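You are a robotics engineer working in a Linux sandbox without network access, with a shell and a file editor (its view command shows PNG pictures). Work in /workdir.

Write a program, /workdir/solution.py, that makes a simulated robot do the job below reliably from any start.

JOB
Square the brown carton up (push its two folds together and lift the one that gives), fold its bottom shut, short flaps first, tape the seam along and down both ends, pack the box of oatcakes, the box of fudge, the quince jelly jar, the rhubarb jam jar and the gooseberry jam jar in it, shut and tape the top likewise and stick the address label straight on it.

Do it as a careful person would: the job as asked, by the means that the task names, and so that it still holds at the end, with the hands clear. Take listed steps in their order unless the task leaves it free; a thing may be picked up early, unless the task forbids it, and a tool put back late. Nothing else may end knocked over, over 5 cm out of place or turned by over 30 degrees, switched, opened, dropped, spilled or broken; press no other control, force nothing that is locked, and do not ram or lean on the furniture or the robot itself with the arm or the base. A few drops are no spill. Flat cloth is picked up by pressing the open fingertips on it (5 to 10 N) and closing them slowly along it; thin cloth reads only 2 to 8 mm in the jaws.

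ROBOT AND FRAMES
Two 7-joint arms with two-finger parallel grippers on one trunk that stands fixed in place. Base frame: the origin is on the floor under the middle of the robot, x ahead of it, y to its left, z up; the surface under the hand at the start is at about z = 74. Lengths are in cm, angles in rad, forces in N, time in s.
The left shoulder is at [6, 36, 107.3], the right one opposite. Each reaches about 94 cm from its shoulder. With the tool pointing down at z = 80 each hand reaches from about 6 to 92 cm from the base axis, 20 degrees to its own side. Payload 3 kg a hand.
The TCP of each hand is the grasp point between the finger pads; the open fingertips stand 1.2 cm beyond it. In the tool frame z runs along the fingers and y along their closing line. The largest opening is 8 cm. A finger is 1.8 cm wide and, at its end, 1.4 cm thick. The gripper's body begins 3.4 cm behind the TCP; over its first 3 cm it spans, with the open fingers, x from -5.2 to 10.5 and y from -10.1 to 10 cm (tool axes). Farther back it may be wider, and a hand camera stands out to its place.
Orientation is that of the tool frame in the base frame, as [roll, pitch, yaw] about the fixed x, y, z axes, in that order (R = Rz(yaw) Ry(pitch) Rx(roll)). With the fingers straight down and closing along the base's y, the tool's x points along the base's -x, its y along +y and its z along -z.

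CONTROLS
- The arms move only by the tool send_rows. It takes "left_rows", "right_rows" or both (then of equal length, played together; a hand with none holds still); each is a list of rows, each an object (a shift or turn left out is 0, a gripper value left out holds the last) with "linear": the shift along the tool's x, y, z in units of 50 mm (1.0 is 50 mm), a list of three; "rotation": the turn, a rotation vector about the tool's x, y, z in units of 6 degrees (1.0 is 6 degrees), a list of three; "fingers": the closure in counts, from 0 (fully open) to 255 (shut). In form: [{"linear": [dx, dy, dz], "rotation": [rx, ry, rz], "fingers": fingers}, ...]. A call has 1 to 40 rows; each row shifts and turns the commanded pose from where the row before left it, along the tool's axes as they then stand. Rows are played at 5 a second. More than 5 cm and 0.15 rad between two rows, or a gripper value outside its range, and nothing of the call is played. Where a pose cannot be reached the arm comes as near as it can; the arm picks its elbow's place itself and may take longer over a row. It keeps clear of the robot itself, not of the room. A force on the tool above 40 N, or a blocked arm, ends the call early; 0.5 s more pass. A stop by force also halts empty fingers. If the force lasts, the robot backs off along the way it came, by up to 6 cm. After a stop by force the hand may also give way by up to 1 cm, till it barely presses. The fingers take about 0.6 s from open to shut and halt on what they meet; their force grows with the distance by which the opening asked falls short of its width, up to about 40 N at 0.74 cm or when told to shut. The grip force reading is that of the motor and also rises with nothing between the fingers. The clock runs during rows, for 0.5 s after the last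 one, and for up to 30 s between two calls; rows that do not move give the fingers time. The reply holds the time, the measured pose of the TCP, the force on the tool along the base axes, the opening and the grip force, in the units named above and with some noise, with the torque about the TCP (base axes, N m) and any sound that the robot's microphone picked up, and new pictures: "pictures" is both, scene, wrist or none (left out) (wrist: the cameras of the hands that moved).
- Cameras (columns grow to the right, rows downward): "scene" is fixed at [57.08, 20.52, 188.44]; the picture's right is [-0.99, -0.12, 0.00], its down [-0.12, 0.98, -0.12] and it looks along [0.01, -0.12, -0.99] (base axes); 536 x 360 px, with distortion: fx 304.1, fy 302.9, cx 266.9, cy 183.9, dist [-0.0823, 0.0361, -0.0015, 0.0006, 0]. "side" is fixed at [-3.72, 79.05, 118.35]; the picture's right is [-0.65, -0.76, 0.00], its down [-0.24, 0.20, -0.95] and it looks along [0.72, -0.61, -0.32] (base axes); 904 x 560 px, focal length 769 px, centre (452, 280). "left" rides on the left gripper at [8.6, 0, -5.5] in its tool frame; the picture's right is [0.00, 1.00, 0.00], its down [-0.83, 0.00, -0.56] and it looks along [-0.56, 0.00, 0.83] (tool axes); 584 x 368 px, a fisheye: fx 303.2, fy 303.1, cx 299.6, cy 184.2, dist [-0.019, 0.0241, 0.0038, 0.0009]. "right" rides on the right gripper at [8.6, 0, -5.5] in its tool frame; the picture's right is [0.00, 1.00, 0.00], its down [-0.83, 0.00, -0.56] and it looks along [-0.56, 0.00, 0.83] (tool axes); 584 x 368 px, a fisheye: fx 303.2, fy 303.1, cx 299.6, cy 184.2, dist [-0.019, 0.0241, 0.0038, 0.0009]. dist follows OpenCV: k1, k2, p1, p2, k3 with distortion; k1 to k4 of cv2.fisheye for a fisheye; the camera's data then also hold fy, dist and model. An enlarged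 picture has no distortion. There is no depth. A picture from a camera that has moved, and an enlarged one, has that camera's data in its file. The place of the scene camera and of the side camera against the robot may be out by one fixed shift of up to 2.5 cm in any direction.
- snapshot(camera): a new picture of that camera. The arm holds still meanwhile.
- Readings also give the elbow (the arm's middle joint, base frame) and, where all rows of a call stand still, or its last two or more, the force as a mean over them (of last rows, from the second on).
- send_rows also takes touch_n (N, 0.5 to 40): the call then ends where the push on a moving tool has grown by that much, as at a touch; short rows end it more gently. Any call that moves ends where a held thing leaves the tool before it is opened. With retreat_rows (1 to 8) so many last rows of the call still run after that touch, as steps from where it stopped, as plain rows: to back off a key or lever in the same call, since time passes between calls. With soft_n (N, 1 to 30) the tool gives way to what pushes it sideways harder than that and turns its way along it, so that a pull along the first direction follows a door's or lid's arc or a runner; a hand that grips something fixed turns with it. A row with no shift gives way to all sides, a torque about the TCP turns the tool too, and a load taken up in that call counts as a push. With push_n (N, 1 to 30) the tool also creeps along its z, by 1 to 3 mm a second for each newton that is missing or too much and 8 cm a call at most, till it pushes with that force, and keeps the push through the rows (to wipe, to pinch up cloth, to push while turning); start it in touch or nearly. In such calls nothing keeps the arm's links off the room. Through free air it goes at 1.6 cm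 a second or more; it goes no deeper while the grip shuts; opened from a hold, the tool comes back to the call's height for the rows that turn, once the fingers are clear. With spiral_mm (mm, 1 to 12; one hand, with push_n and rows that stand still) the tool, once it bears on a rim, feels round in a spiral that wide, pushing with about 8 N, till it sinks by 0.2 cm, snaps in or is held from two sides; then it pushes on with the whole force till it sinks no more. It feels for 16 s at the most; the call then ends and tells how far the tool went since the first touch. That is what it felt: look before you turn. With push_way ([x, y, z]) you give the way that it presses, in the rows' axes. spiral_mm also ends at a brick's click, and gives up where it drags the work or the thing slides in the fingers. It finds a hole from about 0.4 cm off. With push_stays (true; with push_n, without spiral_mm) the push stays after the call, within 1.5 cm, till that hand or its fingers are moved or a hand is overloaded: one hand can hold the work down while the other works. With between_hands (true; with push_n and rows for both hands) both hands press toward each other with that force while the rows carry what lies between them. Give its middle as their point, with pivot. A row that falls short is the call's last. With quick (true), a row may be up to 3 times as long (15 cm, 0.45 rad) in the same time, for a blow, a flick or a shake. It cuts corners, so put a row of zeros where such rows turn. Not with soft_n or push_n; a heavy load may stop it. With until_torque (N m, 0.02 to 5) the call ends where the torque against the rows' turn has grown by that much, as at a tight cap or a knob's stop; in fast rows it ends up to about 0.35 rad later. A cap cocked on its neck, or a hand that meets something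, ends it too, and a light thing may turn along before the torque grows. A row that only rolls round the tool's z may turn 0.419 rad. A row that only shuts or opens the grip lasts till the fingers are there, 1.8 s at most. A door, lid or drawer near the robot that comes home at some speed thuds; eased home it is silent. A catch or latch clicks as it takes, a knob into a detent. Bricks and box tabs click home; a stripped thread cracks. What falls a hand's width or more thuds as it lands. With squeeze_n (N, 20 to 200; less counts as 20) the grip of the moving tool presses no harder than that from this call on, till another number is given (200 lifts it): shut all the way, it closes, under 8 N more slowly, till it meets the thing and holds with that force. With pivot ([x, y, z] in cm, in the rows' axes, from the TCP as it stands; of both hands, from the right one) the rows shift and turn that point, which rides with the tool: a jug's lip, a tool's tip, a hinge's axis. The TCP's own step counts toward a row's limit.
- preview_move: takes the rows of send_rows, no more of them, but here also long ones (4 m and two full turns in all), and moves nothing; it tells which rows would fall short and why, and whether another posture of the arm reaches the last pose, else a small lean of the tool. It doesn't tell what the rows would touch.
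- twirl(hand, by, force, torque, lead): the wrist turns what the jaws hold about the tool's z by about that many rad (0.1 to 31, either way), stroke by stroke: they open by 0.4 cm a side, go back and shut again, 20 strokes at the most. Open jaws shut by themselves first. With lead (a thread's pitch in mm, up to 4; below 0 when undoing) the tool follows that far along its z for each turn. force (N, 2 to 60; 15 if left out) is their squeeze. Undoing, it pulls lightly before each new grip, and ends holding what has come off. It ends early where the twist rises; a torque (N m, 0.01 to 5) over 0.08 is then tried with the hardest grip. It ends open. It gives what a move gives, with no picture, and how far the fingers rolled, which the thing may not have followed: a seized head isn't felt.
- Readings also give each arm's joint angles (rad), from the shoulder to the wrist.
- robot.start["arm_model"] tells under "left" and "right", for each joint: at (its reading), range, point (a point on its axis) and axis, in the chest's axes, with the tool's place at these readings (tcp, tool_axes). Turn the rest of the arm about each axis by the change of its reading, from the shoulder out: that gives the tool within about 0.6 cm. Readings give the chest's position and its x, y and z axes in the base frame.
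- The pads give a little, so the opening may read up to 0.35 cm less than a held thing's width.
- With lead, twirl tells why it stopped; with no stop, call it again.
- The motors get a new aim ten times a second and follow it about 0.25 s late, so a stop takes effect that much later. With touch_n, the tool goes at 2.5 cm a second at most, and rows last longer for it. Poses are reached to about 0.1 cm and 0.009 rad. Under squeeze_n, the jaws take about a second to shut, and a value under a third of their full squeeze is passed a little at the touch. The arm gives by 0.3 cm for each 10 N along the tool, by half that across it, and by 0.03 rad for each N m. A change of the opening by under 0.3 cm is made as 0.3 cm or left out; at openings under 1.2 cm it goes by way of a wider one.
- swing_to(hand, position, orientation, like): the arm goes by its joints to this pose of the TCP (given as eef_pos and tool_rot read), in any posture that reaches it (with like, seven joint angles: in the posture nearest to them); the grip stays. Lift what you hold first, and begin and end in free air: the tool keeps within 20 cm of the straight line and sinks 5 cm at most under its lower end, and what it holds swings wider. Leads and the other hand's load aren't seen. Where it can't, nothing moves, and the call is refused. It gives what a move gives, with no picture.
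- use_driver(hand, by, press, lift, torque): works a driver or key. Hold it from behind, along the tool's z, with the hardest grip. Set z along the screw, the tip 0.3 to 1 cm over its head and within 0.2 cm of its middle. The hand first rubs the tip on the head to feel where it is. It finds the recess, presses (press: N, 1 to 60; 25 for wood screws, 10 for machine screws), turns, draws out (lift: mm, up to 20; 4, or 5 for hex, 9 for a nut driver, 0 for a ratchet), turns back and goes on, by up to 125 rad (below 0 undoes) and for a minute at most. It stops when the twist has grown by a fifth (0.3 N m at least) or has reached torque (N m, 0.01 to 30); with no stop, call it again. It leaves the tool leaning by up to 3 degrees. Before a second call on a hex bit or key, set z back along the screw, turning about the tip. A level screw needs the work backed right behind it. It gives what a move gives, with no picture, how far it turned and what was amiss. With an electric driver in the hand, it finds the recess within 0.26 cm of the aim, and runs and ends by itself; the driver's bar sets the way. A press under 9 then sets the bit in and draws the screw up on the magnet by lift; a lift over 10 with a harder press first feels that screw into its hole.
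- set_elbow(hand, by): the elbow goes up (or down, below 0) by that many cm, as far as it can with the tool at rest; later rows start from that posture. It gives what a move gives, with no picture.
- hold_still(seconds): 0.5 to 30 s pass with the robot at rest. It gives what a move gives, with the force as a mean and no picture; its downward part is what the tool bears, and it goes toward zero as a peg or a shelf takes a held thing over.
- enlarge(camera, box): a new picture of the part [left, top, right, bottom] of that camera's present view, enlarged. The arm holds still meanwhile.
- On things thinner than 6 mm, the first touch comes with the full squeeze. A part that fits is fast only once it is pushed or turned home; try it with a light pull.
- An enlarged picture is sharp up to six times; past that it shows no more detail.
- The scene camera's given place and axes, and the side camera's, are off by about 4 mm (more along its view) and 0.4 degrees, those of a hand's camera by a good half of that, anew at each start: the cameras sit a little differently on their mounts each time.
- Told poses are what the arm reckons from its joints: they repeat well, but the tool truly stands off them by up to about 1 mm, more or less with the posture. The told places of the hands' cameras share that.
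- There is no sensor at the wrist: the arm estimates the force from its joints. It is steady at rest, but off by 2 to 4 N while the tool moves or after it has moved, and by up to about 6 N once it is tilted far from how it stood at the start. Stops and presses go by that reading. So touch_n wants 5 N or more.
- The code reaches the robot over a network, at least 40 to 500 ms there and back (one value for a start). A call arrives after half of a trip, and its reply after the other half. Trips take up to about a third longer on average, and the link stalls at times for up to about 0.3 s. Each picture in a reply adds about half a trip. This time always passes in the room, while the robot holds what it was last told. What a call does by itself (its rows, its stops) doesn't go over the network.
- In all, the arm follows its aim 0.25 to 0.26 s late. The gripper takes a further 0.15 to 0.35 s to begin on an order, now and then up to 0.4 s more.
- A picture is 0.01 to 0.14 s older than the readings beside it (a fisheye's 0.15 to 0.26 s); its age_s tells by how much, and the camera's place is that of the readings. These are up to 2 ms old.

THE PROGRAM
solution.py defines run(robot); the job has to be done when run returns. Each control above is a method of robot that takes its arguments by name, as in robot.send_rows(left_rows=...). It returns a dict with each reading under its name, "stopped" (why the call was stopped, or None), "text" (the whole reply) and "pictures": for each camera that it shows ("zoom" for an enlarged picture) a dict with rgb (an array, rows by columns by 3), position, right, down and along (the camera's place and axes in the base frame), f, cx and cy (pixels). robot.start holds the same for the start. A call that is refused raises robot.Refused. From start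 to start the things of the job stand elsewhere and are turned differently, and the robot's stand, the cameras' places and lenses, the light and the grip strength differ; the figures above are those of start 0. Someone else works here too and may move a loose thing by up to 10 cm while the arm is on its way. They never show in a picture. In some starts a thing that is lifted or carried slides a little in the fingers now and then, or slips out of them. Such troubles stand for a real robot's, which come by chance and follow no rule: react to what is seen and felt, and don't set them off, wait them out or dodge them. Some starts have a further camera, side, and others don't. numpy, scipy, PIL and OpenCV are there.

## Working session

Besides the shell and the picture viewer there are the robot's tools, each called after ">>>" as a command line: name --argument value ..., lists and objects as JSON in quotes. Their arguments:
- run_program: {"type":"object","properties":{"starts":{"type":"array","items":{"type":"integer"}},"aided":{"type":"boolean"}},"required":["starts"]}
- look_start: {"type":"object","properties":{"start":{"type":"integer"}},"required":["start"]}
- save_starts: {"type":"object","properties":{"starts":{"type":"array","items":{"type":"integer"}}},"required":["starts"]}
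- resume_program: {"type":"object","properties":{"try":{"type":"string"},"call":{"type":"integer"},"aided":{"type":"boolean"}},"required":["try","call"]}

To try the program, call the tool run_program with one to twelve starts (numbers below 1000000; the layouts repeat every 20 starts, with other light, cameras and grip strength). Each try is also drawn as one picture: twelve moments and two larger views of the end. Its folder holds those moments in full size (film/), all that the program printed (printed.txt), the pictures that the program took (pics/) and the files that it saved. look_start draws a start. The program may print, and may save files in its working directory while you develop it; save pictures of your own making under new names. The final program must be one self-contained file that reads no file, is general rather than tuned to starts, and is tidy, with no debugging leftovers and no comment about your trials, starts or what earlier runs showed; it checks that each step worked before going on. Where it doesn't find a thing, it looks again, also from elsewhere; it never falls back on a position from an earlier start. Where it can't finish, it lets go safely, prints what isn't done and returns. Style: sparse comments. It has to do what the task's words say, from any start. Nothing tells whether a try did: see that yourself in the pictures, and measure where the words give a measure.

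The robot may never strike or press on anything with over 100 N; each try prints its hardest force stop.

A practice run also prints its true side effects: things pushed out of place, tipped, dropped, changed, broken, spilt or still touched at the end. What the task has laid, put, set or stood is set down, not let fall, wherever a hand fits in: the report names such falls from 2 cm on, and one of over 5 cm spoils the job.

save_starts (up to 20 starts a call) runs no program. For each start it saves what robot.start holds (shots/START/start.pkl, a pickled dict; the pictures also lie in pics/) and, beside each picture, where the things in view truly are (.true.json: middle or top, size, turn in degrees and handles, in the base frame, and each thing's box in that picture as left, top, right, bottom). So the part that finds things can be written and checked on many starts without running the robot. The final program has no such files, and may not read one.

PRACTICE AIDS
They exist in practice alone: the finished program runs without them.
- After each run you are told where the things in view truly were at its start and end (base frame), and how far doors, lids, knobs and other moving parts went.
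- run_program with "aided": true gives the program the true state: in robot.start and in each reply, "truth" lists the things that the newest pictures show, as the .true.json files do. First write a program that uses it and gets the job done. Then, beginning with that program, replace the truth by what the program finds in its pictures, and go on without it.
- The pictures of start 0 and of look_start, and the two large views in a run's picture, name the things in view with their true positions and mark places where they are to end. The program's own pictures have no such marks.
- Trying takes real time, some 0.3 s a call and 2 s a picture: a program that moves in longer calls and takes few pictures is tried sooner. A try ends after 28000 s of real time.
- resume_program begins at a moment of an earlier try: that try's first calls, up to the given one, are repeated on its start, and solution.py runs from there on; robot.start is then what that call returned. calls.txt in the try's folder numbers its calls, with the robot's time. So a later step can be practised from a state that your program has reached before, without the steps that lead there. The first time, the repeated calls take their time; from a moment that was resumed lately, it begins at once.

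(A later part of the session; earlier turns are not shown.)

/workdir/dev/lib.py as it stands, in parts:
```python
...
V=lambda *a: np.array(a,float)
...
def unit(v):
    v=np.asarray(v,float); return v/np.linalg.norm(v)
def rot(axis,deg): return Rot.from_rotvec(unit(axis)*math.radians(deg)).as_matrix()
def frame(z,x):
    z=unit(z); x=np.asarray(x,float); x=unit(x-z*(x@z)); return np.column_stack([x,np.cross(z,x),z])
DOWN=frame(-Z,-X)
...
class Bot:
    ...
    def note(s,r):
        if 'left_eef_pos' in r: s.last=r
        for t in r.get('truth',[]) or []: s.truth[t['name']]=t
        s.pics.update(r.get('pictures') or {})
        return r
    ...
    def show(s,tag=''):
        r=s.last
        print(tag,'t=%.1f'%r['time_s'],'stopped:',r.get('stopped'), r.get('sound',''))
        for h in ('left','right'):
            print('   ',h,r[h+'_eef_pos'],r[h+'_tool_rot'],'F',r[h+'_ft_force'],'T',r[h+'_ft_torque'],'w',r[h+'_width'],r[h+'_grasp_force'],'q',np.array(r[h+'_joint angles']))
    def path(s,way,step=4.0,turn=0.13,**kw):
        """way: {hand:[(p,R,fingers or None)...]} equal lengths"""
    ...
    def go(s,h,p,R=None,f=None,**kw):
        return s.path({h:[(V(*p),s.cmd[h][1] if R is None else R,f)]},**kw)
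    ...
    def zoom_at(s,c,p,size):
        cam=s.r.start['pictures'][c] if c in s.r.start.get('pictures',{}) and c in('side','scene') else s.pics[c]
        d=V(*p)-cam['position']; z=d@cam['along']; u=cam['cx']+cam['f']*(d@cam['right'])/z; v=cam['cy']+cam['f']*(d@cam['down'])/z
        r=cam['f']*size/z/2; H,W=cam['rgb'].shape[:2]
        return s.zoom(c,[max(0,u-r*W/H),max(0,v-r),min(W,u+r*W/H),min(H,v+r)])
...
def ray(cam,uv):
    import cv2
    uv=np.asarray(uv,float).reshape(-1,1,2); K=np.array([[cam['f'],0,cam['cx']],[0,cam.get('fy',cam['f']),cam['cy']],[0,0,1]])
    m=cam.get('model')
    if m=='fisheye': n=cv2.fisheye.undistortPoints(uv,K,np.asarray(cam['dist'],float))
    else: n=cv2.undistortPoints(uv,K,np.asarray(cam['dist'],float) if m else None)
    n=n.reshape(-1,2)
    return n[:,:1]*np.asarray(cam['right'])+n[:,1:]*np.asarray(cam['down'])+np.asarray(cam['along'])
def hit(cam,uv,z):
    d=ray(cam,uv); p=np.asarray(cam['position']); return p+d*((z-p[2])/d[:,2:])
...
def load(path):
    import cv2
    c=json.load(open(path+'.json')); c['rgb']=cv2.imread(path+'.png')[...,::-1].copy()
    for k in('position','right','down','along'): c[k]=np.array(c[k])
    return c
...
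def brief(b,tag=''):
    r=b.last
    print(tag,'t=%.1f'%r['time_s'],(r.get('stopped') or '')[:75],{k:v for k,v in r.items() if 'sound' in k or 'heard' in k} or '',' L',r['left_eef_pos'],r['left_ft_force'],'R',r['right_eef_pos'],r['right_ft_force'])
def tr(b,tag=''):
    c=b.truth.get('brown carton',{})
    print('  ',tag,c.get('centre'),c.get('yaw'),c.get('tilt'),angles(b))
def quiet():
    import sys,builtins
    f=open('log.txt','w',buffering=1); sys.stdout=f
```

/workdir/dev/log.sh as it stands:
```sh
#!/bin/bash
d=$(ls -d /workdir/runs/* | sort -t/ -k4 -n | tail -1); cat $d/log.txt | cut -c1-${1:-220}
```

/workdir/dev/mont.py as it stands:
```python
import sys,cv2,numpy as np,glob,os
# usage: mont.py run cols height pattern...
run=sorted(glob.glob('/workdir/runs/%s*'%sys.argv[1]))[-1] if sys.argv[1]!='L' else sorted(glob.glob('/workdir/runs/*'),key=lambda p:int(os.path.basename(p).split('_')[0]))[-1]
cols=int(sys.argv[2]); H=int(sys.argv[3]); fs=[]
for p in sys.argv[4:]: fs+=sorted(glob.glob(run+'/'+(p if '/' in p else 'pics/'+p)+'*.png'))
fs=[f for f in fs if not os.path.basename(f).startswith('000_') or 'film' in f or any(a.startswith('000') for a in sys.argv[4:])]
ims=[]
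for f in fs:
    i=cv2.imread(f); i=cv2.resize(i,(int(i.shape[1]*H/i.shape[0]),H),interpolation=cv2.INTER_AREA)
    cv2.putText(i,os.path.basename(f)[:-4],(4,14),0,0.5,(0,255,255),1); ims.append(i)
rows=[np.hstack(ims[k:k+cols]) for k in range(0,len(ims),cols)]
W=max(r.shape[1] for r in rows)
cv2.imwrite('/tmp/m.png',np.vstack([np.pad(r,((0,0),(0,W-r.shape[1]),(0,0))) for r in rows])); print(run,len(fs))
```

>>> run_program --starts '[10]' --aided true

```text
start 10: the program ran to its end; ended at 32 s after 19 calls; force stops 1, the hardest at 40 N; side effects: parcel left is still touched; picture: runs/007_start10/film.png
truly, at the start (base frame, cm): brown carton middle [50.5, -1.3, 74.2], turned -94.0 degrees; box of oatcakes middle [65.4, 41.2, 77.4], turned -73.0 degrees; brown carton inside top [46.3, -1.0, 81.3], turned -94.0 degrees; box of fudge middle [59.1, 31.9, 77.1], turned -73.0 degrees; quince jelly jar middle [46.0, 37.8, 77.5], turned -73.0 degrees; rhubarb jam jar middle [49.7, 29.5, 77.5], turned -73.0 degrees; gooseberry jam jar middle [54.6, 40.5, 77.5], turned -73.0 degrees; address label middle [55.2, -48.4, 81.5], turned -92.0 degrees; preserves tray middle [56.4, 36.4, 74.5], turned -73.0 degrees; brown carton left bottom flap middle [42.7, 2.3, 74.8], turned to 0.0 degrees (shut 90.0, open 0.0); brown carton front bottom flap middle [42.1, -0.7, 74.2], turned to 0.0 degrees (shut 90.0, open 0.0); brown carton back bottom flap middle [41.1, -14.6, 75.1], turned to 0.0 degrees (shut 90.0, open 0.0); brown carton left wall middle [50.7, 1.7, 74.8], turned to 2.0 degrees (shut 90.0, open 0.0); brown carton back wall middle [49.5, -15.2, 75.1], turned to 178.0 degrees (shut 90.0, open 0.0); brown carton right bottom flap middle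 [41.3, -17.7, 74.4], turned to -0.0 degrees (shut 90.0, open 0.0); brown carton left top flap middle [58.6, 1.1, 74.8], turned to 0.0 degrees (shut 90.0, open 0.0)
truly, at the end (base frame, cm): brown carton middle [50.7, 2.6, 74.2], turned -94.0 degrees; box of oatcakes middle [65.4, 41.2, 77.4], turned -73.0 degrees; brown carton inside top [46.5, 2.9, 81.3], turned -94.0 degrees; box of fudge middle [59.1, 31.9, 77.1], turned -73.0 degrees; quince jelly jar middle [46.0, 37.8, 77.5], turned -73.0 degrees; rhubarb jam jar middle [49.7, 29.5, 77.5], turned -73.0 degrees; gooseberry jam jar middle [54.6, 40.5, 77.5], turned -73.0 degrees; address label middle [55.2, -48.4, 81.5], turned -92.0 degrees; brown carton left wall middle [51.0, 6.4, 77.7], turned to 26.7 degrees (shut 90.0, open 0.0); brown carton right wall middle [49.4, -13.7, 77.3], turned to 26.7 degrees (shut 90.0, open 0.0); brown carton left top flap middle [59.0, 5.8, 77.7], turned to 0.0 degrees (shut 90.0, open 0.0); brown carton left bottom flap middle [43.0, 7.0, 77.7], turned to 0.0 degrees (shut 90.0, open 0.0); brown carton right top flap middle [57.4, -14.3, 77.3], turned to -0.0 degrees (shut 90.0, open 0.0); brown carton right bottom flap middle [41.5, -13.1, 77.3], turned to 0.0 degrees (shut 90.0, open 0.0); brown carton back wall middle [49.7, -9.9, 80.8], turned to 153.3 degrees (shut 90.0, open 0.0); brown carton front top flap middle [59.0, 2.0, 74.2], turned to 0.1 degrees (shut 90.0, open 0.0)
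truly, parts that move: brown carton left bottom flap turns from 90 (shut) to 0 (open) degrees: 0 at the start, 0 to 0 on the way, 0 at the end; brown carton front bottom flap turns from 90 (shut) to 0 (open) degrees: 0 at the start, 0 to 0.1 on the way, 0.1 at the end; brown carton back bottom flap turns from 90 (shut) to 0 (open) degrees: 0 at the start, 0 to 0 on the way, 0 at the end; brown carton left wall turns from 90 (shut) to 0 (open) degrees: 2 at the start, 2 to 78.2 on the way, 26.7 at the end; brown carton back wall turns from 90 (shut) to 0 (open) degrees: 178 at the start, 101.8 to 178 on the way, 153.3 at the end; brown carton right bottom flap turns from 90 (shut) to 0 (open) degrees: -0 at the start, -0 to -0 on the way, 0 at the end; brown carton left top flap turns from 90 (shut) to 0 (open) degrees: 0 at the start, 0 to 0 on the way, 0 at the end; brown carton back top flap turns from 90 (shut) to 0 (open) degrees: 0 at the start, 0 to 0 on the way, 0 at the end
```

```bash
cd /workdir; dev/log.sh; python3 dev/mont.py L 2 400 '*zoom'
```

```text
 t=8.0    L [51.64, 13.76, 75.34] [-0.5, -0.8, 1.7] R [48.94, -23.15, 75.54] [0.6, -1.3, -0.3]
    [50.6, 1.7, 74.2] -94.0 0 {'back b': 0.0, 'back t': 0.0, 'back wall': 178.0, 'front b': 0.0, 'front t': 0.0, 'left b': 0.0, 'left t': 0.0, 'left wall': 2.0, 'right b': -0.0}
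 t=10.2    L [51.55, 12.69, 75.33] [1.1, 18.4, 0.2] R [48.96, -23.17, 75.9] [-1.8, -16.9, -0.5]
8 t=11.3    L [51.56, 12.69, 75.34] [1.0, 17.2, 0.5] R [48.94, -23.04, 77.4] [-1.7, -17.2, -0.9]
     0 8.1
15 t=12.5    L [51.58, 12.67, 75.34] [0.2, 11.9, 0.1] R [49.04, -22.74, 79.12] [-2.7, -12.2, -1.4]
     0 15.2
25 t=14.1    L [51.53, 12.82, 75.39] [0.5, 8.0, 0.5] R [49.06, -22.04, 80.94] [-2.5, -9.8, -1.9]
     0 22.5
40 t=15.6    L [51.63, 13.2, 75.43] [1.4, 8.2, -1.2] R [49.15, -20.38, 83.38] [-1.4, -8.6, 1.2]
     1 34.8
55 t=17.4    L [51.62, 13.44, 75.47] [0.2, 11.8, 0.2] R [49.43, -17.91, 86.01] [-5.8, -18.1, 12.8]
     1 49.8
70 t=19.3    L [51.65, 13.51, 75.49] [-0.6, 15.5, -0.5] R [49.69, -14.53, 88.19] [-3.7, -15.1, 22.2]
     2 66.7
85 t=21.5 stopped in row 7 (right hand): the force on the tool passed its limit at 40   L [51.82, 13.88, 75.57] [-0.1, 4.3, 1.4] R [50.03, -11.47, 89.26] [-1.4, -4.3, 0.9]
     0 78.1
75 0 70.9
60 0 53.1
45 0 36.9
30 0 26.9
20 0 26.7
    [50.7, 2.6, 74.2] -94.0 0 {'back b': 0.0, 'back t': 0.0, 'back wall': 153.3, 'front b': 0.1, 'front t': 0.1, 'left b': 0.0, 'left t': 0.0, 'left wall': 26.7, 'right b': 0.0, 'right wall': 26.7}
/workdir/runs/007_start10 2
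```

View /tmp/m.png

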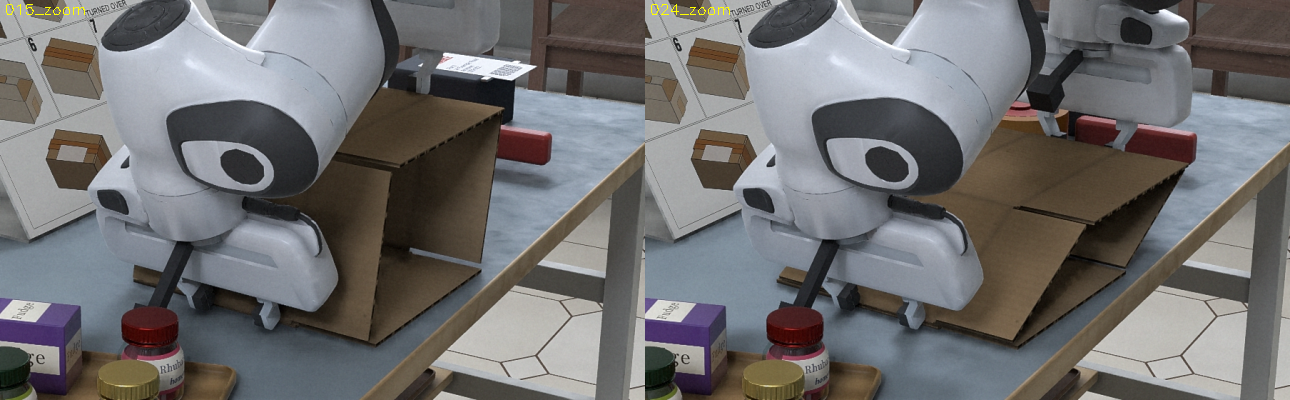

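```bash
cd /workdir; cat > solution.py <<'E'
import sys,os
sys.path.insert(0,'/workdir/dev')
from lib import *
def run(robot):
    quiet()
    b=Bot(robot)
    c=b.truth['brown carton']; C=V(*c['centre']); C[2]=74
    ex=rot(Z,c['yaw'])@X; ey=np.cross(Z,ex)
    P=lambda s,t,z: C+ex*s+ey*t+Z*z
    RL=lambda t: rot(ey,-t)@frame(-Z,-ex)
    RR=lambda t: rot(ey,t)@frame(-Z,-ex)
    L=lambda s,z,t:(P(s,0,z)-RL(t)@V(-0.9,0,1.2),RL(t),100)
    R=lambda s,z,t:(P(s,0,z)-RR(t)@V(0.9,0,1.2),RR(t),100)
    st=lambda:print('     ',b.truth['brown carton']['centre'],b.truth['brown carton']['tilt'],b.truth['brown carton left wall']['now'])
    b.path({'right':[(P(26,0,25),frame(-Z,-ey),100)]})
    b.path({'left':[L(-14,12,7),L(-14,1,7),L(-14,.25,7)],'right':[R(24.3,12,0),R(24.3,1,0),R(24.3,.4,0)]},step=3)
    b.go('right',*R(21,0.4,0),step=0.6); C=C-3*ex
    b.path({'left':[L(-11,.25,7),L(-9.3,.25,7)],'right':[R(25,.87,7),R(23.3,.87,7)]},step=0.4)
    def arc(th,pre,dz=0): t=math.radians(th); return R(10+(14-pre)*math.cos(t),0.38+(14-pre)*math.sin(t)+dz,7)
    ths=[8,15,22,29,36,43,50,57,64,71]
    b.path({'left':[L(-10+np.interp(th,[8,30,70],[.7,.5,.2]),np.interp(th,[15,60],[.25,.7]),np.interp(th,[15,60],[7,22])) for th in ths],'right':[arc(th,np.interp(th,[8,30],[.7,.5])) for th in ths]},step=0.6); brief(b); st()
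    b.go('right',*arc(78,0.5),step=0.6); brief(b); st()
    b.path({'left':[L(-12,1,22),L(-12,12,15),L(-25,20,15)]},step=2); brief(b); st()
    for th in (86,94,102,110,120,130,140):
        b.go('right',*arc(th,np.interp(th,[90,120],[.5,0.1]),np.interp(th,[90,120],[0,.2])),step=0.6); brief(b,th); st()
    b.zoom_at('side',P(3,0,6),35)
    for th in (125,110,100):
        b.go('right',*arc(th,0.1,.2),step=0.8); brief(b,th); st()
    b.go('right',*arc(95,-3),step=0.8); st()
    b.note(robot.hold_still(seconds=5)); tr(b)
    b.zoom_at('side',P(3,0,6),35)
E
```

```text
(no output)
```

>>> run_program --starts '[10]' --aided true

```text
start 10: the program ran to its end; ended at 43 s after 21 calls; force stops 0; side effects: none; picture: runs/008_start10/film.png
truly, at the start (base frame, cm): brown carton middle [50.5, -1.3, 74.2], turned -94.0 degrees; box of oatcakes middle [65.4, 41.2, 77.4], turned -73.0 degrees; brown carton inside top [46.3, -1.0, 81.3], turned -94.0 degrees; box of fudge middle [59.1, 31.9, 77.1], turned -73.0 degrees; quince jelly jar middle [46.0, 37.8, 77.5], turned -73.0 degrees; rhubarb jam jar middle [49.7, 29.5, 77.5], turned -73.0 degrees; gooseberry jam jar middle [54.6, 40.5, 77.5], turned -73.0 degrees; address label middle [55.2, -48.4, 81.5], turned -92.0 degrees; preserves tray middle [56.4, 36.4, 74.5], turned -73.0 degrees; brown carton left bottom flap middle [42.7, 2.3, 74.8], turned to 0.0 degrees (shut 90.0, open 0.0); brown carton front bottom flap middle [42.1, -0.7, 74.2], turned to 0.0 degrees (shut 90.0, open 0.0); brown carton back bottom flap middle [41.1, -14.6, 75.1], turned to 0.0 degrees (shut 90.0, open 0.0); brown carton left wall middle [50.7, 1.7, 74.8], turned to 2.0 degrees (shut 90.0, open 0.0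); brown carton back wall middle [49.5, -15.2, 75.1], turned to 178.0 degrees (shut 90.0, open 0.0); brown carton right bottom flap middle [41.3, -17.7, 74.4], turned to -0.0 degrees (shut 90.0, open 0.0); brown carton left top flap middle [58.6, 1.1, 74.8], turned to 0.0 degrees (shut 90.0, open 0.0)
truly, at the end (base frame, cm): brown carton middle [51.0, 7.0, 74.2], turned -94.0 degrees; box of oatcakes middle [65.4, 41.2, 77.4], turned -73.0 degrees; brown carton inside top [46.8, 7.3, 81.3], turned -94.0 degrees; box of fudge middle [59.1, 31.9, 77.1], turned -73.0 degrees; quince jelly jar middle [46.0, 37.8, 77.5], turned -73.0 degrees; rhubarb jam jar middle [49.7, 29.5, 77.5], turned -73.0 degrees; gooseberry jam jar middle [54.6, 40.5, 77.5], turned -73.0 degrees; address label middle [55.2, -48.4, 81.5], turned -92.0 degrees; brown carton back wall middle [50.2, -5.3, 81.1], turned to 152.2 degrees (shut 90.0, open 0.0); brown carton back bottom flap middle [41.8, -4.8, 81.1], turned to 0.0 degrees (shut 90.0, open 0.0); brown carton back top flap middle [58.6, -5.9, 81.1], turned to 0.0 degrees (shut 90.0, open 0.0); brown carton right wall middle [50.0, -9.3, 77.5], turned to 27.8 degrees (shut 90.0, open 0.0); brown carton right bottom flap middle [42.0, -8.7, 77.5], turned to -0.0 degrees (shut 90.0, open 0.0); brown carton right top flap middle [57.9, -9.7, 77.5], turned to -0.0 degrees (shut 90.0, open 0.0); preserves tray middle [56.4, 36.4, 74.5], turned -73.0 degrees; brown carton left wall middle [51.2, 10.9, 77.8], turned to 27.8 degrees (shut 90.0, open 0.0)
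truly, parts that move: brown carton left bottom flap turns from 90 (shut) to 0 (open) degrees: 0 at the start, 0 to 0 on the way, 0 at the end; brown carton front bottom flap turns from 90 (shut) to 0 (open) degrees: 0 at the start, 0 to 0 on the way, 0 at the end; brown carton back bottom flap turns from 90 (shut) to 0 (open) degrees: 0 at the start, 0 to 0 on the way, 0 at the end; brown carton left wall turns from 90 (shut) to 0 (open) degrees: 2 at the start, 2 to 79.9 on the way, 27.8 at the end; brown carton back wall turns from 90 (shut) to 0 (open) degrees: 178 at the start, 100.1 to 178 on the way, 152.2 at the end; brown carton right bottom flap turns from 90 (shut) to 0 (open) degrees: -0 at the start, -0 to -0 on the way, -0 at the end; brown carton left top flap turns from 90 (shut) to 0 (open) degrees: 0 at the start, 0 to 0 on the way, 0 at the end; brown carton back top flap turns from 90 (shut) to 0 (open) degrees: 0 at the start, 0 to 0 on the way, 0 at the end
```

```bash
cd /workdir; dev/log.sh; python3 dev/mont.py L 2 400 '*zoom'
```

```text
 t=16.7    L [51.61, 13.04, 75.48] [2.0, 6.0, -0.4] R [49.74, -13.82, 88.66] [-1.1, -6.6, 8.5]
      [50.6, 1.7, 74.5] 2 72.8
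 t=17.9    L [51.7, 13.27, 75.5] [2.0, 12.4, 2.0] R [49.91, -12.36, 89.14] [-0.9, -14.2, 9.3]
      [50.6, 1.5, 74.5] 2 79.9
 t=21.6    L [52.59, 27.83, 94.97] [-0.4, -0.2, 0.0] R [49.76, -12.1, 88.69] [0.0, -1.3, 0.6]
      [51.0, 7.0, 74.2] 0 27.8
86 t=23.0    L [52.58, 27.83, 94.96] [-0.6, -0.1, 0.5] R [49.87, -10.19, 88.97] [-1.2, -1.5, -2.9]
      [51.0, 7.0, 74.2] 0 27.8
94 t=24.3    L [52.58, 27.83, 94.96] [-0.6, 0.0, 0.5] R [49.99, -8.3, 89.03] [-2.2, -1.9, -1.3]
      [51.0, 7.0, 74.2] 0 27.8
102 t=25.7    L [52.57, 27.83, 94.96] [-0.7, 0.2, 0.7] R [50.16, -6.46, 88.94] [-1.5, -1.6, 1.1]
      [51.0, 7.0, 74.2] 0 27.8
110 t=27.1    L [52.58, 27.83, 94.96] [-0.1, 0.3, 0.6] R [50.29, -4.59, 88.5] [-0.9, -1.5, 0.9]
      [51.0, 7.0, 74.2] 0 27.8
120 t=28.4    L [52.58, 27.83, 94.96] [-0.2, 0.0, 0.6] R [50.36, -2.33, 87.74] [0.8, -1.0, 0.0]
      [51.0, 7.0, 74.2] 0 27.8
130 t=30.0    L [52.58, 27.82, 94.96] [0.0, -0.1, 0.6] R [50.54, -0.39, 86.37] [-2.6, -2.7, -0.6]
      [51.0, 7.0, 74.2] 0 27.8
140 t=31.5    L [52.58, 27.82, 94.96] [0.0, 0.1, 0.4] R [50.62, 1.35, 84.63] [-0.3, -2.2, 0.2]
      [51.0, 7.0, 74.2] 0 27.8
125 t=33.2    L [52.58, 27.83, 94.96] [0.0, 0.1, 0.6] R [50.48, -1.27, 87.11] [-0.2, 1.0, -0.9]
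      [51.0, 7.0, 74.2] 0 27.8
110 t=34.7    L [52.59, 27.84, 94.95] [0.0, 0.4, 0.6] R [50.24, -4.57, 88.81] [-1.0, 1.7, -0.7]
      [51.0, 7.0, 74.2] 0 27.8
100 t=36.1    L [52.58, 27.83, 94.96] [0.0, 0.2, 0.6] R [50.16, -6.89, 89.43] [-1.3, 0.8, -1.0]
      [51.0, 7.0, 74.2] 0 27.8
      [51.0, 7.0, 74.2] 0 27.8
    [51.0, 7.0, 74.2] -94.0 0 {'back b': 0.0, 'back t': 0.0, 'back wall': 152.2, 'front b': 0.0, 'front t': 0.1, 'left b': 0.0, 'left t': 0.0, 'left wall': 27.8, 'right b': -0.0, 'right wall': 27.8}
/workdir/runs/008_start10 2
```

```bash
cd /workdir; python3 - <<'E'
s=open('solution.py').read()
s=s.replace("""    b.path({'left':[L(-14,12,7),L(-14,1,7),L(-14,.25,7)],'right':[R(24.3,12,0),R(24.3,1,0),R(24.3,.4,0)]},step=3)
    b.go('right',*R(21,0.4,0),step=0.6); C=C-3*ex
""","""    b.path({'left':[L(-15,12,7),L(-15,1,7),L(-15,.25,7)],'right':[R(9,12,0),R(9,2,0),R(9,.6,0)]},step=3); brief(b,'pressed')
    for k in (1,2,3):
        b.go('right',*R(9-k*1.1,0.6,0),step=0.3); brief(b,'drag')
    b.go('right',*R(9-3,0.6,0),step=0.3); b.path({'right':[R(6,3,0),R(25-3,3,7)]})
    c=b.truth['brown carton']; C=V(*c['centre']); C[2]=74; st()
""")
s=s.replace("np.interp(th,[15,60],[.25,.7]),np.interp(th,[15,60],[7,22])","np.interp(th,[15,60],[.25,.85]),np.interp(th,[15,60],[7,28])")
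s=s.replace("b.go('right',*arc(78,0.5),step=0.6); brief(b); st()","b.go('right',*arc(78,0.7),step=0.6); brief(b); st()\n    b.go('right',*arc(85,0.9),step=0.6); brief(b); st()")
s=s.replace("L(-12,1,22),L(-12,12,15)","L(-11,1,28),L(-12,12,25)").replace("(86,94,","(94,").replace("[90,120],[.5,0.1]","[90,120],[.8,0.1]")
open('solution.py','w').write(s)
E
```

```text
(no output)
```

>>> run_program --starts '[10]' --aided true

```text
start 10: the program ran to its end; ended at 49 s after 25 calls; force stops 1, the hardest at 45 N; side effects: none; picture: runs/009_start10/film.png
truly, at the start (base frame, cm): brown carton middle [50.5, -1.3, 74.2], turned -94.0 degrees; box of oatcakes middle [65.4, 41.2, 77.4], turned -73.0 degrees; brown carton inside top [46.3, -1.0, 81.3], turned -94.0 degrees; box of fudge middle [59.1, 31.9, 77.1], turned -73.0 degrees; quince jelly jar middle [46.0, 37.8, 77.5], turned -73.0 degrees; rhubarb jam jar middle [49.7, 29.5, 77.5], turned -73.0 degrees; gooseberry jam jar middle [54.6, 40.5, 77.5], turned -73.0 degrees; address label middle [55.2, -48.4, 81.5], turned -92.0 degrees; preserves tray middle [56.4, 36.4, 74.5], turned -73.0 degrees; brown carton left bottom flap middle [42.7, 2.3, 74.8], turned to 0.0 degrees (shut 90.0, open 0.0); brown carton front bottom flap middle [42.1, -0.7, 74.2], turned to 0.0 degrees (shut 90.0, open 0.0); brown carton back bottom flap middle [41.1, -14.6, 75.1], turned to 0.0 degrees (shut 90.0, open 0.0); brown carton left wall middle [50.7, 1.7, 74.8], turned to 2.0 degrees (shut 90.0, open 0.0); brown carton back wall middle [49.5, -15.2, 75.1], turned to 178.0 degrees (shut 90.0, open 0.0); brown carton right bottom flap middle [41.3, -17.7, 74.4], turned to -0.0 degrees (shut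 90.0, open 0.0); brown carton left top flap middle [58.6, 1.1, 74.8], turned to 0.0 degrees (shut 90.0, open 0.0)
truly, at the end (base frame, cm): brown carton middle [50.7, 1.5, 74.2], turned -94.0 degrees; box of oatcakes middle [65.4, 41.2, 77.4], turned -73.0 degrees; brown carton inside top [46.5, 1.7, 81.3], turned -94.0 degrees; box of fudge middle [59.1, 31.9, 77.1], turned -73.0 degrees; quince jelly jar middle [46.0, 37.8, 77.5], turned -73.0 degrees; rhubarb jam jar middle [49.7, 29.5, 77.5], turned -73.0 degrees; gooseberry jam jar middle [54.6, 40.5, 77.5], turned -73.0 degrees; address label middle [55.2, -48.4, 81.5], turned -92.0 degrees; brown carton back wall middle [50.6, -0.1, 88.5], turned to 96.7 degrees (shut 90.0, open 0.0); brown carton right wall middle [50.0, -9.5, 81.3], turned to 83.3 degrees (shut 90.0, open 0.0); brown carton back top flap middle [59.0, -0.7, 88.4], turned to 0.0 degrees (shut 90.0, open 0.0); brown carton back bottom flap middle [42.2, 0.4, 88.4], turned to 0.0 degrees (shut 90.0, open 0.0); brown carton right top flap middle [57.9, -10.1, 81.3], turned to -0.0 degrees (shut 90.0, open 0.0); brown carton right bottom flap middle [42.0, -9.0, 81.3], turned to -0.0 degrees (shut 90.0, open 0.0); brown carton left wall middle [51.4, 10.8, 81.3], turned to 83.3 degrees (shut 90.0, open 0.0); brown carton front top flap middle [59.1, 0.9, 74.2], turned to 0.1 degrees (shut 90.0, open 0.0)
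truly, parts that move: brown carton left bottom flap turns from 90 (shut) to 0 (open) degrees: 0 at the start, 0 to 0 on the way, 0 at the end; brown carton front bottom flap turns from 90 (shut) to 0 (open) degrees: 0 at the start, 0 to 0.1 on the way, 0 at the end; brown carton back bottom flap turns from 90 (shut) to 0 (open) degrees: 0 at the start, 0 to 0 on the way, 0 at the end; brown carton left wall turns from 90 (shut) to 0 (open) degrees: 2 at the start, 2 to 135 on the way, 83.3 at the end; brown carton back wall turns from 90 (shut) to 0 (open) degrees: 178 at the start, 45 to 178 on the way, 96.7 at the end; brown carton right bottom flap turns from 90 (shut) to 0 (open) degrees: -0 at the start, -0 to -0 on the way, -0 at the end; brown carton left top flap turns from 90 (shut) to 0 (open) degrees: 0 at the start, 0 to 0 on the way, 0 at the end; brown carton back top flap turns from 90 (shut) to 0 (open) degrees: 0 at the start, 0 to 0 on the way, 0 at the end
```

```bash
cd /workdir; dev/log.sh; python3 dev/mont.py L 2 400 '*zoom'
```

```text
pressed t=6.5 stopped in row 18 (right hand): the force on the tool passed its limit at 4   L [51.71, 14.74, 75.6] [-0.2, 0.5, -0.5] R [49.88, -11.1, 76.48] [-0.7, -1.9, -0.7]
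drag t=8.1    L [51.63, 14.75, 75.64] [-0.9, 0.1, -0.2] R [50.07, -10.25, 76.45] [-2.7, -7.7, 18.5]
drag t=9.4    L [51.63, 14.74, 75.63] [-1.0, 0.0, -0.3] R [50.14, -9.22, 76.45] [-1.2, -8.0, 16.8]
drag t=10.8    L [51.63, 14.74, 75.64] [-0.8, -0.1, -0.3] R [50.21, -8.09, 76.46] [-2.5, -8.8, 17.1]
      [50.8, 1.5, 74.2] 0 2.0
 t=22.6    L [51.58, 12.93, 75.52] [0.9, 6.0, -1.3] R [49.81, -13.97, 88.66] [-0.5, -7.2, 9.1]
      [50.8, 1.6, 74.5] 2 73.0
 t=23.8    L [51.57, 12.94, 75.52] [0.2, 6.4, -0.4] R [50.08, -12.38, 89.09] [-1.4, -9.0, 15.3]
      [50.8, 1.6, 74.6] 2 80.0
 t=24.9    L [51.75, 13.29, 75.59] [-0.6, 15.2, -0.6] R [50.23, -10.93, 89.36] [-0.4, -12.3, 19.2]
      [50.9, 1.5, 74.6] 2 86.5
 t=28.5    L [52.58, 27.7, 94.95] [0.8, 0.2, 0.8] R [50.22, -10.6, 89.39] [-1.1, -4.3, 17.4]
      [50.8, 1.6, 74.2] 0 85.2
94 t=29.8    L [52.58, 27.66, 94.94] [0.5, 0.0, 1.1] R [50.34, -8.5, 89.45] [-1.2, -3.9, 12.3]
      [50.8, 1.6, 74.2] 0 93.7
102 t=31.3    L [52.59, 27.66, 94.94] [0.4, 0.0, 1.0] R [50.43, -6.6, 89.23] [0.3, -1.4, 9.2]
      [50.8, 1.6, 74.2] 0 101.6
110 t=32.7    L [52.6, 27.66, 94.94] [0.5, 0.0, 1.1] R [50.54, -4.78, 88.81] [2.2, -1.7, 3.5]
      [50.8, 1.6, 74.2] 0 109.5
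120 t=34.0    L [52.59, 27.66, 94.94] [0.5, 0.0, 1.1] R [50.64, -2.55, 87.83] [-0.3, -1.8, 4.0]
      [50.8, 1.6, 74.2] 0 119.4
130 t=35.6    L [52.6, 27.66, 94.94] [0.3, 0.1, 1.0] R [50.73, -0.5, 86.48] [0.7, -0.3, 2.7]
      [50.8, 1.6, 74.2] 0 129.6
140 t=37.1    L [52.57, 27.66, 94.96] [0.6, 0.0, 1.4] R [51.06, 1.09, 85.58] [-2.7, -9.4, 19.4]
      [51.0, 2.2, 74.2] 0 135.0
125 t=38.8    L [52.61, 27.68, 94.93] [0.7, 0.1, 1.7] R [50.64, -1.57, 87.07] [-0.9, -1.7, -1.3]
      [50.7, 1.3, 74.2] 0 125.7
110 t=40.4    L [52.61, 27.68, 94.93] [0.6, 0.1, 1.7] R [50.39, -4.77, 88.75] [-0.8, 1.0, -0.9]
      [50.7, 1.4, 74.2] 0 110.4
100 t=41.7    L [52.61, 27.68, 94.94] [0.4, -0.2, 1.7] R [50.26, -7.08, 89.4] [-1.9, -1.4, -0.8]
      [50.7, 1.4, 74.2] 0 100.3
      [50.7, 1.5, 74.2] 0 83.4
    [50.7, 1.5, 74.2] -94.0 0 {'back b': 0.0, 'back t': 0.0, 'back wall': 96.7, 'front b': 0.0, 'front t': 0.1, 'left b': 0.0, 'left t': 0.0, 'left wall': 83.3, 'right b': -0.0, 'right wall': 83.3}
/workdir/runs/009_start10 2
```

```bash
cd /workdir
cat > /tmp/t.py <<'E'
import sys; sys.path.insert(0,'/workdir/dev')
from lib import *
def tri(obs):
    A=np.zeros((3,3)); B=np.zeros(3)
    for c,uv in obs:
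        d=unit(ray(c,uv)[0]); M=np.eye(3)-np.outer(d,d); A+=M; B+=M@c['position']
    return np.linalg.solve(A,B)
a=load('/workdir/runs/003_start0/pics/003_zoom'); b=load('/workdir/runs/003_start0/pics/005_zoom'); s=load('/workdir/runs/002_start0/pics/002_zoom'); d=load('/workdir/runs/003_start0/pics/011_zoom')
G=V(60.2,-25.6,74)
print('roller top',tri([(a,(68,456)),(b,(807-584,482)),(d,(604-584,1055-584))])-G, hit(a,(68,456),79.55)-G,hit(a,(18,456),79.55)-G,hit(a,(118,456),79.55)-G)
print('hub',hit(b,(888-584,340),79.8)-G,'roll',hit(b,[(816-584,340),(962-584,340),(888-584,267),(888-584,413)],79.3)-G)
print('handle',hit(b,[(841-584,92),(867-584,92),(840-584,262),(868-584,262)],78.2)-G)
print('blade top tip',tri([(a,(178,408)),(d,(731-584,969-584))])-G, hit(a,[(178,408),(137,375)],79.4)-G)
print('blade bottom',hit(a,[(201,376),(168,348)],74.4)-G)
print('plate',hit(a,[(105,370),(131,268),(141,152),(295,243),(193,360)],74.3)-G, hit(b,[(903-584,246),(838-584,263)],74.3)-G)
for uv in [(407,286),(392,365),(668,355),(668,455)]:
    r=ray(s,uv)[0]; p=s['position']; print(uv,p+r*(-26.2-p[1])/r[1]-G)
E
python3 /tmp/t.py
```

```text
roller top [14.21 -5.42  5.19] [[14.06 -5.37  5.55]] [[14.06 -6.56  5.55]] [[14.06 -4.19  5.55]]
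hub [[3.67 0.65 5.8 ]] roll [[ 3.74 -4.67  5.3 ]
 [ 3.72  6.15  5.3 ]
 [-1.68  0.67  5.3 ]
 [ 9.14  0.68  5.3 ]]
handle [[-15.25  -2.94   4.2 ]
 [-15.25  -0.93   4.2 ]
 [ -2.14  -3.     4.2 ]
 [ -2.14  -0.84   4.2 ]]
blade top tip [12.96 -2.79  5.38] [[12.94 -2.79  5.4 ]
 [12.15 -3.76  5.4 ]]
blade bottom [[12.94 -2.78  0.4 ]
 [12.1  -3.76  0.4 ]]
plate [[12.78 -5.67  0.3 ]
 [ 9.72 -4.86  0.3 ]
 [ 6.28 -4.54  0.3 ]
 [ 8.96  0.02  0.3 ]
 [12.47 -3.03  0.3 ]] [[-3.86  2.14  0.3 ]
 [-2.37 -3.56  0.3 ]]
(407, 286) [-2.54 -0.6   3.15]
(392, 365) [-2.28 -0.6  -0.19]
(668, 355) [-13.13  -0.6    3.41]
(668, 455) [-13.65  -0.6   -0.33]
```

```bash
cd /workdir
cat > solution.py <<'E'
import sys,os,time
sys.path.insert(0,'/workdir/dev')
from lib import *
def run(robot):
    quiet(); t0=time.time()
    b=Bot(robot)
    b.go('right',V(45,-28,105),DOWN,pictures='wrist')
    g=b.truth['red tape gun']; G=V(*g['centre']); G[2]=74; Rg=rot(Z,g['yaw'])
    grip=V(-4.6,-1.6,2.9); p=G+Rg@grip; R=Rg@DOWN
    b.path({'right':[(p+Z*8,R,100),(p,R,100)]},step=2); b.grip('right',255); print(b.last['right_width'],b.last['right_grasp_force'])
    b.go('right',p+Z*15,R,step=2); b.note(robot.hold_still(seconds=1)); b.show(); print(b.truth['red tape gun'])
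    roller=DOWN.T@(V(14.15,-5.1,2.9)-grip)
    def T(q,psi):
        Rt=rot(Y,-psi)@frame(Y,Z); return V(*q)-Rt@roller,Rt
    c=b.truth['brown carton']; C=V(*c['centre'])
    b.go('left',V(C[0],C[1]+4,90),frame(-Z,Y),255); b.go('left',V(C[0],C[1]+4,78)); b.go('left',V(C[0],C[1]+4,75.5),step=0.5); brief(b)
    y=C[1]-16
    b.go('right',*T((C[0]+7,y,84),30)); b.note(robot.hold_still(seconds=1)); b.show(); b.zoom_at('side',(C[0],y,82),30); print(b.truth['red tape gun'])
    b.go('right',*T((C[0]+7,y,77.5),30))
    for z in (76.6,76.2,75.8):
        b.go('right',*T((C[0]+7,y,z),30),step=0.3); brief(b,z)
    for x in (5,1,-3):
        b.go('right',*T((C[0]+x,y,75.8),30),step=0.6); brief(b,x); print(b.last['right_ft_torque'])
    b.zoom_at('side',(C[0],y,78),16); print(b.truth.keys())
    for psi in (10,-10,-25,-35):
        b.go('right',*T((C[0]-3,y,76.0),psi),turn=0.06); brief(b,psi)
    b.zoom_at('side',(C[0],y,78),16)
    for x,z in ((-4,77),(-6,78),(-8,80)):
        b.go('right',*T((C[0]+x,y,z),-35),step=0.5); brief(b,x)
        b.zoom_at('side',(C[0],y,78),16)
    print(b.last['text'][-300:]); print(time.time()-t0)
E
```

```text
(no output)
```

>>> run_program --starts '[16]' --aided true

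```text
start 16: the program ran to its end; ended at 58 s after 30 calls; force stops 0; side effects: parcel left is still touched; parcel gun is still touched; picture: runs/010_start16/film.png
truly, at the start (base frame, cm): brown carton middle [58.1, 8.5, 74.2], turned -88.0 degrees; box of oatcakes middle [47.6, 31.4, 77.4], turned 99.0 degrees; brown carton inside top [53.9, 8.3, 81.3], turned -88.0 degrees; box of fudge middle [55.2, 39.7, 77.1], turned 99.0 degrees; quince jelly jar middle [67.3, 32.1, 77.5], turned 99.0 degrees; rhubarb jam jar middle [64.9, 40.8, 77.5], turned 99.0 degrees; gooseberry jam jar middle [58.4, 30.6, 77.5], turned 99.0 degrees; address label middle [55.8, -45.7, 81.5], turned -86.0 degrees; brown carton back bottom flap middle [50.3, -5.8, 75.1], turned to 0.0 degrees (shut 90.0, open 0.0); brown carton right bottom flap middle [50.8, -8.8, 74.4], turned to -0.0 degrees (shut 90.0, open 0.0); brown carton back wall middle [58.6, -5.5, 75.1], turned to 178.0 degrees (shut 90.0, open 0.0); brown carton front bottom flap middle [49.7, 8.1, 74.2], turned to 0.0 degrees (shut 90.0, open 0.0); brown carton left bottom flap middle [50.0, 11.2, 74.8], turned to 0.0 degrees (shut 90.0, open 0.0); brown carton back top flap middle [67.0, -5.2, 75.1], turned to 0.0 degrees (shut 90.0, open 0.0); brown carton left wall middle [58.0, 11.5, 74.8], turned to 2.0 degrees (shut 90.0, open 0.0); preserves tray middle [57.2, 35.0, 74.5], turned 99.0 degrees
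truly, at the end (base frame, cm): brown carton middle [58.2, 8.4, 74.2], turned -88.0 degrees; box of oatcakes middle [47.6, 31.4, 77.4], turned 99.0 degrees; brown carton inside top [54.0, 8.2, 81.3], turned -88.0 degrees; box of fudge middle [55.2, 39.7, 77.1], turned 99.0 degrees; quince jelly jar middle [67.3, 32.1, 77.5], turned 99.0 degrees; rhubarb jam jar middle [64.9, 40.8, 77.5], turned 99.0 degrees; gooseberry jam jar middle [58.4, 30.6, 77.5], turned 99.0 degrees; address label middle [55.8, -45.7, 81.5], turned -86.0 degrees; brown carton left wall middle [58.1, 11.4, 74.8], turned to 2.0 degrees (shut 90.0, open 0.0); red tape gun middle [62.7, -6.8, 88.9], turned 178.0 degrees; brown carton left top flap middle [66.1, 11.7, 74.8], turned to 0.0 degrees (shut 90.0, open 0.0); brown carton left bottom flap middle [50.1, 11.1, 74.8], turned to 0.0 degrees (shut 90.0, open 0.0); brown carton front top flap middle [66.6, 8.7, 74.2], turned to 0.0 degrees (shut 90.0, open 0.0); brown carton front bottom flap middle [49.8, 8.1, 74.2], turned to 0.0 degrees (shut 90.0, open 0.0); brown carton back wall middle [58.7, -5.6, 75.1], turned to 178.0 degrees (shut 90.0, open 0.0); brown carton back top flap middle [67.1, -5.3, 75.0], turned to 0.5 degrees (shut 90.0, open 0.0)
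truly, parts that move: brown carton back bottom flap turns from 90 (shut) to 0 (open) degrees: 0 at the start, 0 to 0 on the way, 0 at the end; brown carton right bottom flap turns from 90 (shut) to 0 (open) degrees: -0 at the start, -0 to -0 on the way, -0 at the end; brown carton back wall turns from 90 (shut) to 0 (open) degrees: 178 at the start, 178 to 178 on the way, 178 at the end; brown carton front bottom flap turns from 90 (shut) to 0 (open) degrees: 0 at the start, 0 to 0 on the way, 0 at the end; brown carton left bottom flap turns from 90 (shut) to 0 (open) degrees: 0 at the start, 0 to 0 on the way, 0 at the end; brown carton back top flap turns from 90 (shut) to 0 (open) degrees: 0 at the start, 0 to 0.5 on the way, 0.5 at the end; brown carton left wall turns from 90 (shut) to 0 (open) degrees: 2 at the start, 2 to 2 on the way, 2 at the end; brown carton left top flap turns from 90 (shut) to 0 (open) degrees: 0 at the start, 0 to 0 on the way, 0 at the end
```

```bash
cd /workdir; dev/log.sh 300; python3 dev/mont.py L 3 330 '*zoom'
```

```text
2.21 27.8
 t=13.2 stopped: None 
    left [41.33, 35.27, 106.1] [-3.141, 0.0, -3.142] F [0.3, -0.8, 0.3] T [0.08, -0.06, 0.02] w 7.99 0.0 q [ 0.03 -0.6  -0.01  2.68 -0.01  1.07  0.03]
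    right [50.75, -32.25, 91.93] [3.14, 0.0, 3.122] F [-0.6, 1.9, -3.3] T [-0.19, 0.22, 0.06] w 2.21 28.4 q [ 0.26 -0.04 -0.17  2.56 -0.01  0.62  0.11]
{'name': 'red tape gun', 'centre': [55.1, -30.6, 91.2], 'size': [30.7, 12.5, 5.8], 'yaw': -1.0, 'tilt': 1, 'foot_top_z': [88.0, 94.3], 'handles': [[45.8, -32.1, 91.3]]}
 t=20.4    L [58.2, 12.53, 76.16] [-2.6, 0.5, 16.1] R [50.72, -32.25, 91.95] [1.3, 0.2, -2.8]
 t=26.3 stopped: None 
    left [58.23, 12.51, 76.15] [3.137, 0.003, 1.569] F [-1.9, 0.3, 16.8] T [0.21, 0.2, -0.07] w 0.0 22.2 q [ 0.33  0.62  0.08  2.1  -0.11  0.42 -1.07]
    right [58.73, -7.55, 101.99] [1.574, -1.046, -3.142] F [7.9, -3.3, -1.9] T [-0.08, -0.09, 1.03] w 2.21 27.9 q [ 0.22  0.34 -0.07  2.15  1.71  1.49  0.13]
{'name': 'red tape gun', 'centre': [62.4, -6.8, 99.1], 'size': [30.7, 12.5, 5.8], 'yaw': 3.0, 'tilt': 91, 'foot_top_z': [82.6, 115.6], 'handles': [[56.2, -7.0, 106.3]]}
76.6 t=30.1    L [58.25, 12.5, 76.15] [-1.5, -0.1, 16.6] R [58.76, -7.51, 94.6] [7.1, -3.2, -0.6]
76.2 t=31.6    L [58.25, 12.49, 76.15] [-1.2, -0.3, 16.4] R [58.8, -7.5, 94.24] [6.5, -3.0, -1.3]
75.8 t=33.0    L [58.25, 12.49, 76.15] [-1.0, -0.2, 16.4] R [58.78, -7.47, 94.03] [8.9, -2.7, 5.4]
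5 t=34.9    L [58.25, 12.51, 76.16] [-0.8, -0.4, 15.9] R [56.77, -7.48, 93.95] [10.4, -1.9, 5.6]
[-0.01, -0.67, 1.34]
1 t=37.4    L [58.25, 12.5, 76.16] [-1.0, -0.4, 16.3] R [52.82, -7.48, 94.01] [8.8, -1.1, 4.1]
[-0.06, -0.52, 1.04]
-3 t=39.8    L [58.25, 12.5, 76.16] [-0.8, -0.2, 16.3] R [48.78, -7.43, 94.0] [8.9, -2.4, 2.3]
[0.05, -0.39, 1.14]
dict_keys(['brown carton', 'box of oatcakes', 'brown carton inside', 'box of fudge', 'quince jelly jar', 'rhubarb jam jar', 'gooseberry jam jar', 'address label', 'brown carton back bottom flap', 'brown carton right bottom flap', 'brown carton back wall', 'brown carton front bottom flap', 'brown car
10 t=42.9    L [58.25, 12.5, 76.16] [-1.2, -0.1, 16.4] R [55.3, -7.47, 95.22] [8.7, -1.0, 3.3]
-10 t=45.2    L [58.25, 12.5, 76.16] [-1.2, -0.7, 16.2] R [61.82, -7.5, 94.1] [7.2, -2.9, 4.3]
-25 t=47.3    L [58.25, 12.5, 76.16] [-0.8, -0.6, 15.8] R [66.17, -7.47, 91.68] [8.4, -2.5, 4.6]
-35 t=49.0    L [58.25, 12.5, 76.16] [-1.9, -0.6, 17.3] R [68.69, -7.48, 89.58] [6.8, -2.1, 3.9]
-4 t=51.4    L [58.26, 12.5, 76.16] [-1.1, -0.3, 16.4] R [67.76, -7.43, 90.45] [8.7, -3.2, -1.6]
-6 t=54.3    L [58.26, 12.49, 76.16] [-1.6, -0.1, 16.5] R [65.76, -7.51, 91.43] [7.3, -2.4, -1.5]
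-8 t=57.4    L [58.27, 12.48, 76.16] [-0.6, -0.8, 15.8] R [63.79, -7.52, 93.4] [8.5, -2.6, -1.7]
_grasp_force: 28.2
right_joint angles: [0.161, 0.627, -0.016, 1.923, 1.698, 1.492, 1.197]
right_elbow: [30.89, -32.11, 128.11]
right joints allow a turn about the tool's z of: [0.873, -4.887]
chest position: [-0.03, -0.0, 107.31]
chest axes: [[1.0, 0.0, 0.0002], [0.0, 1.0, 0.0], [-0.0002, 0.0, 1.0]]
102.34546375274658
/workdir/runs/010_start16 6
```

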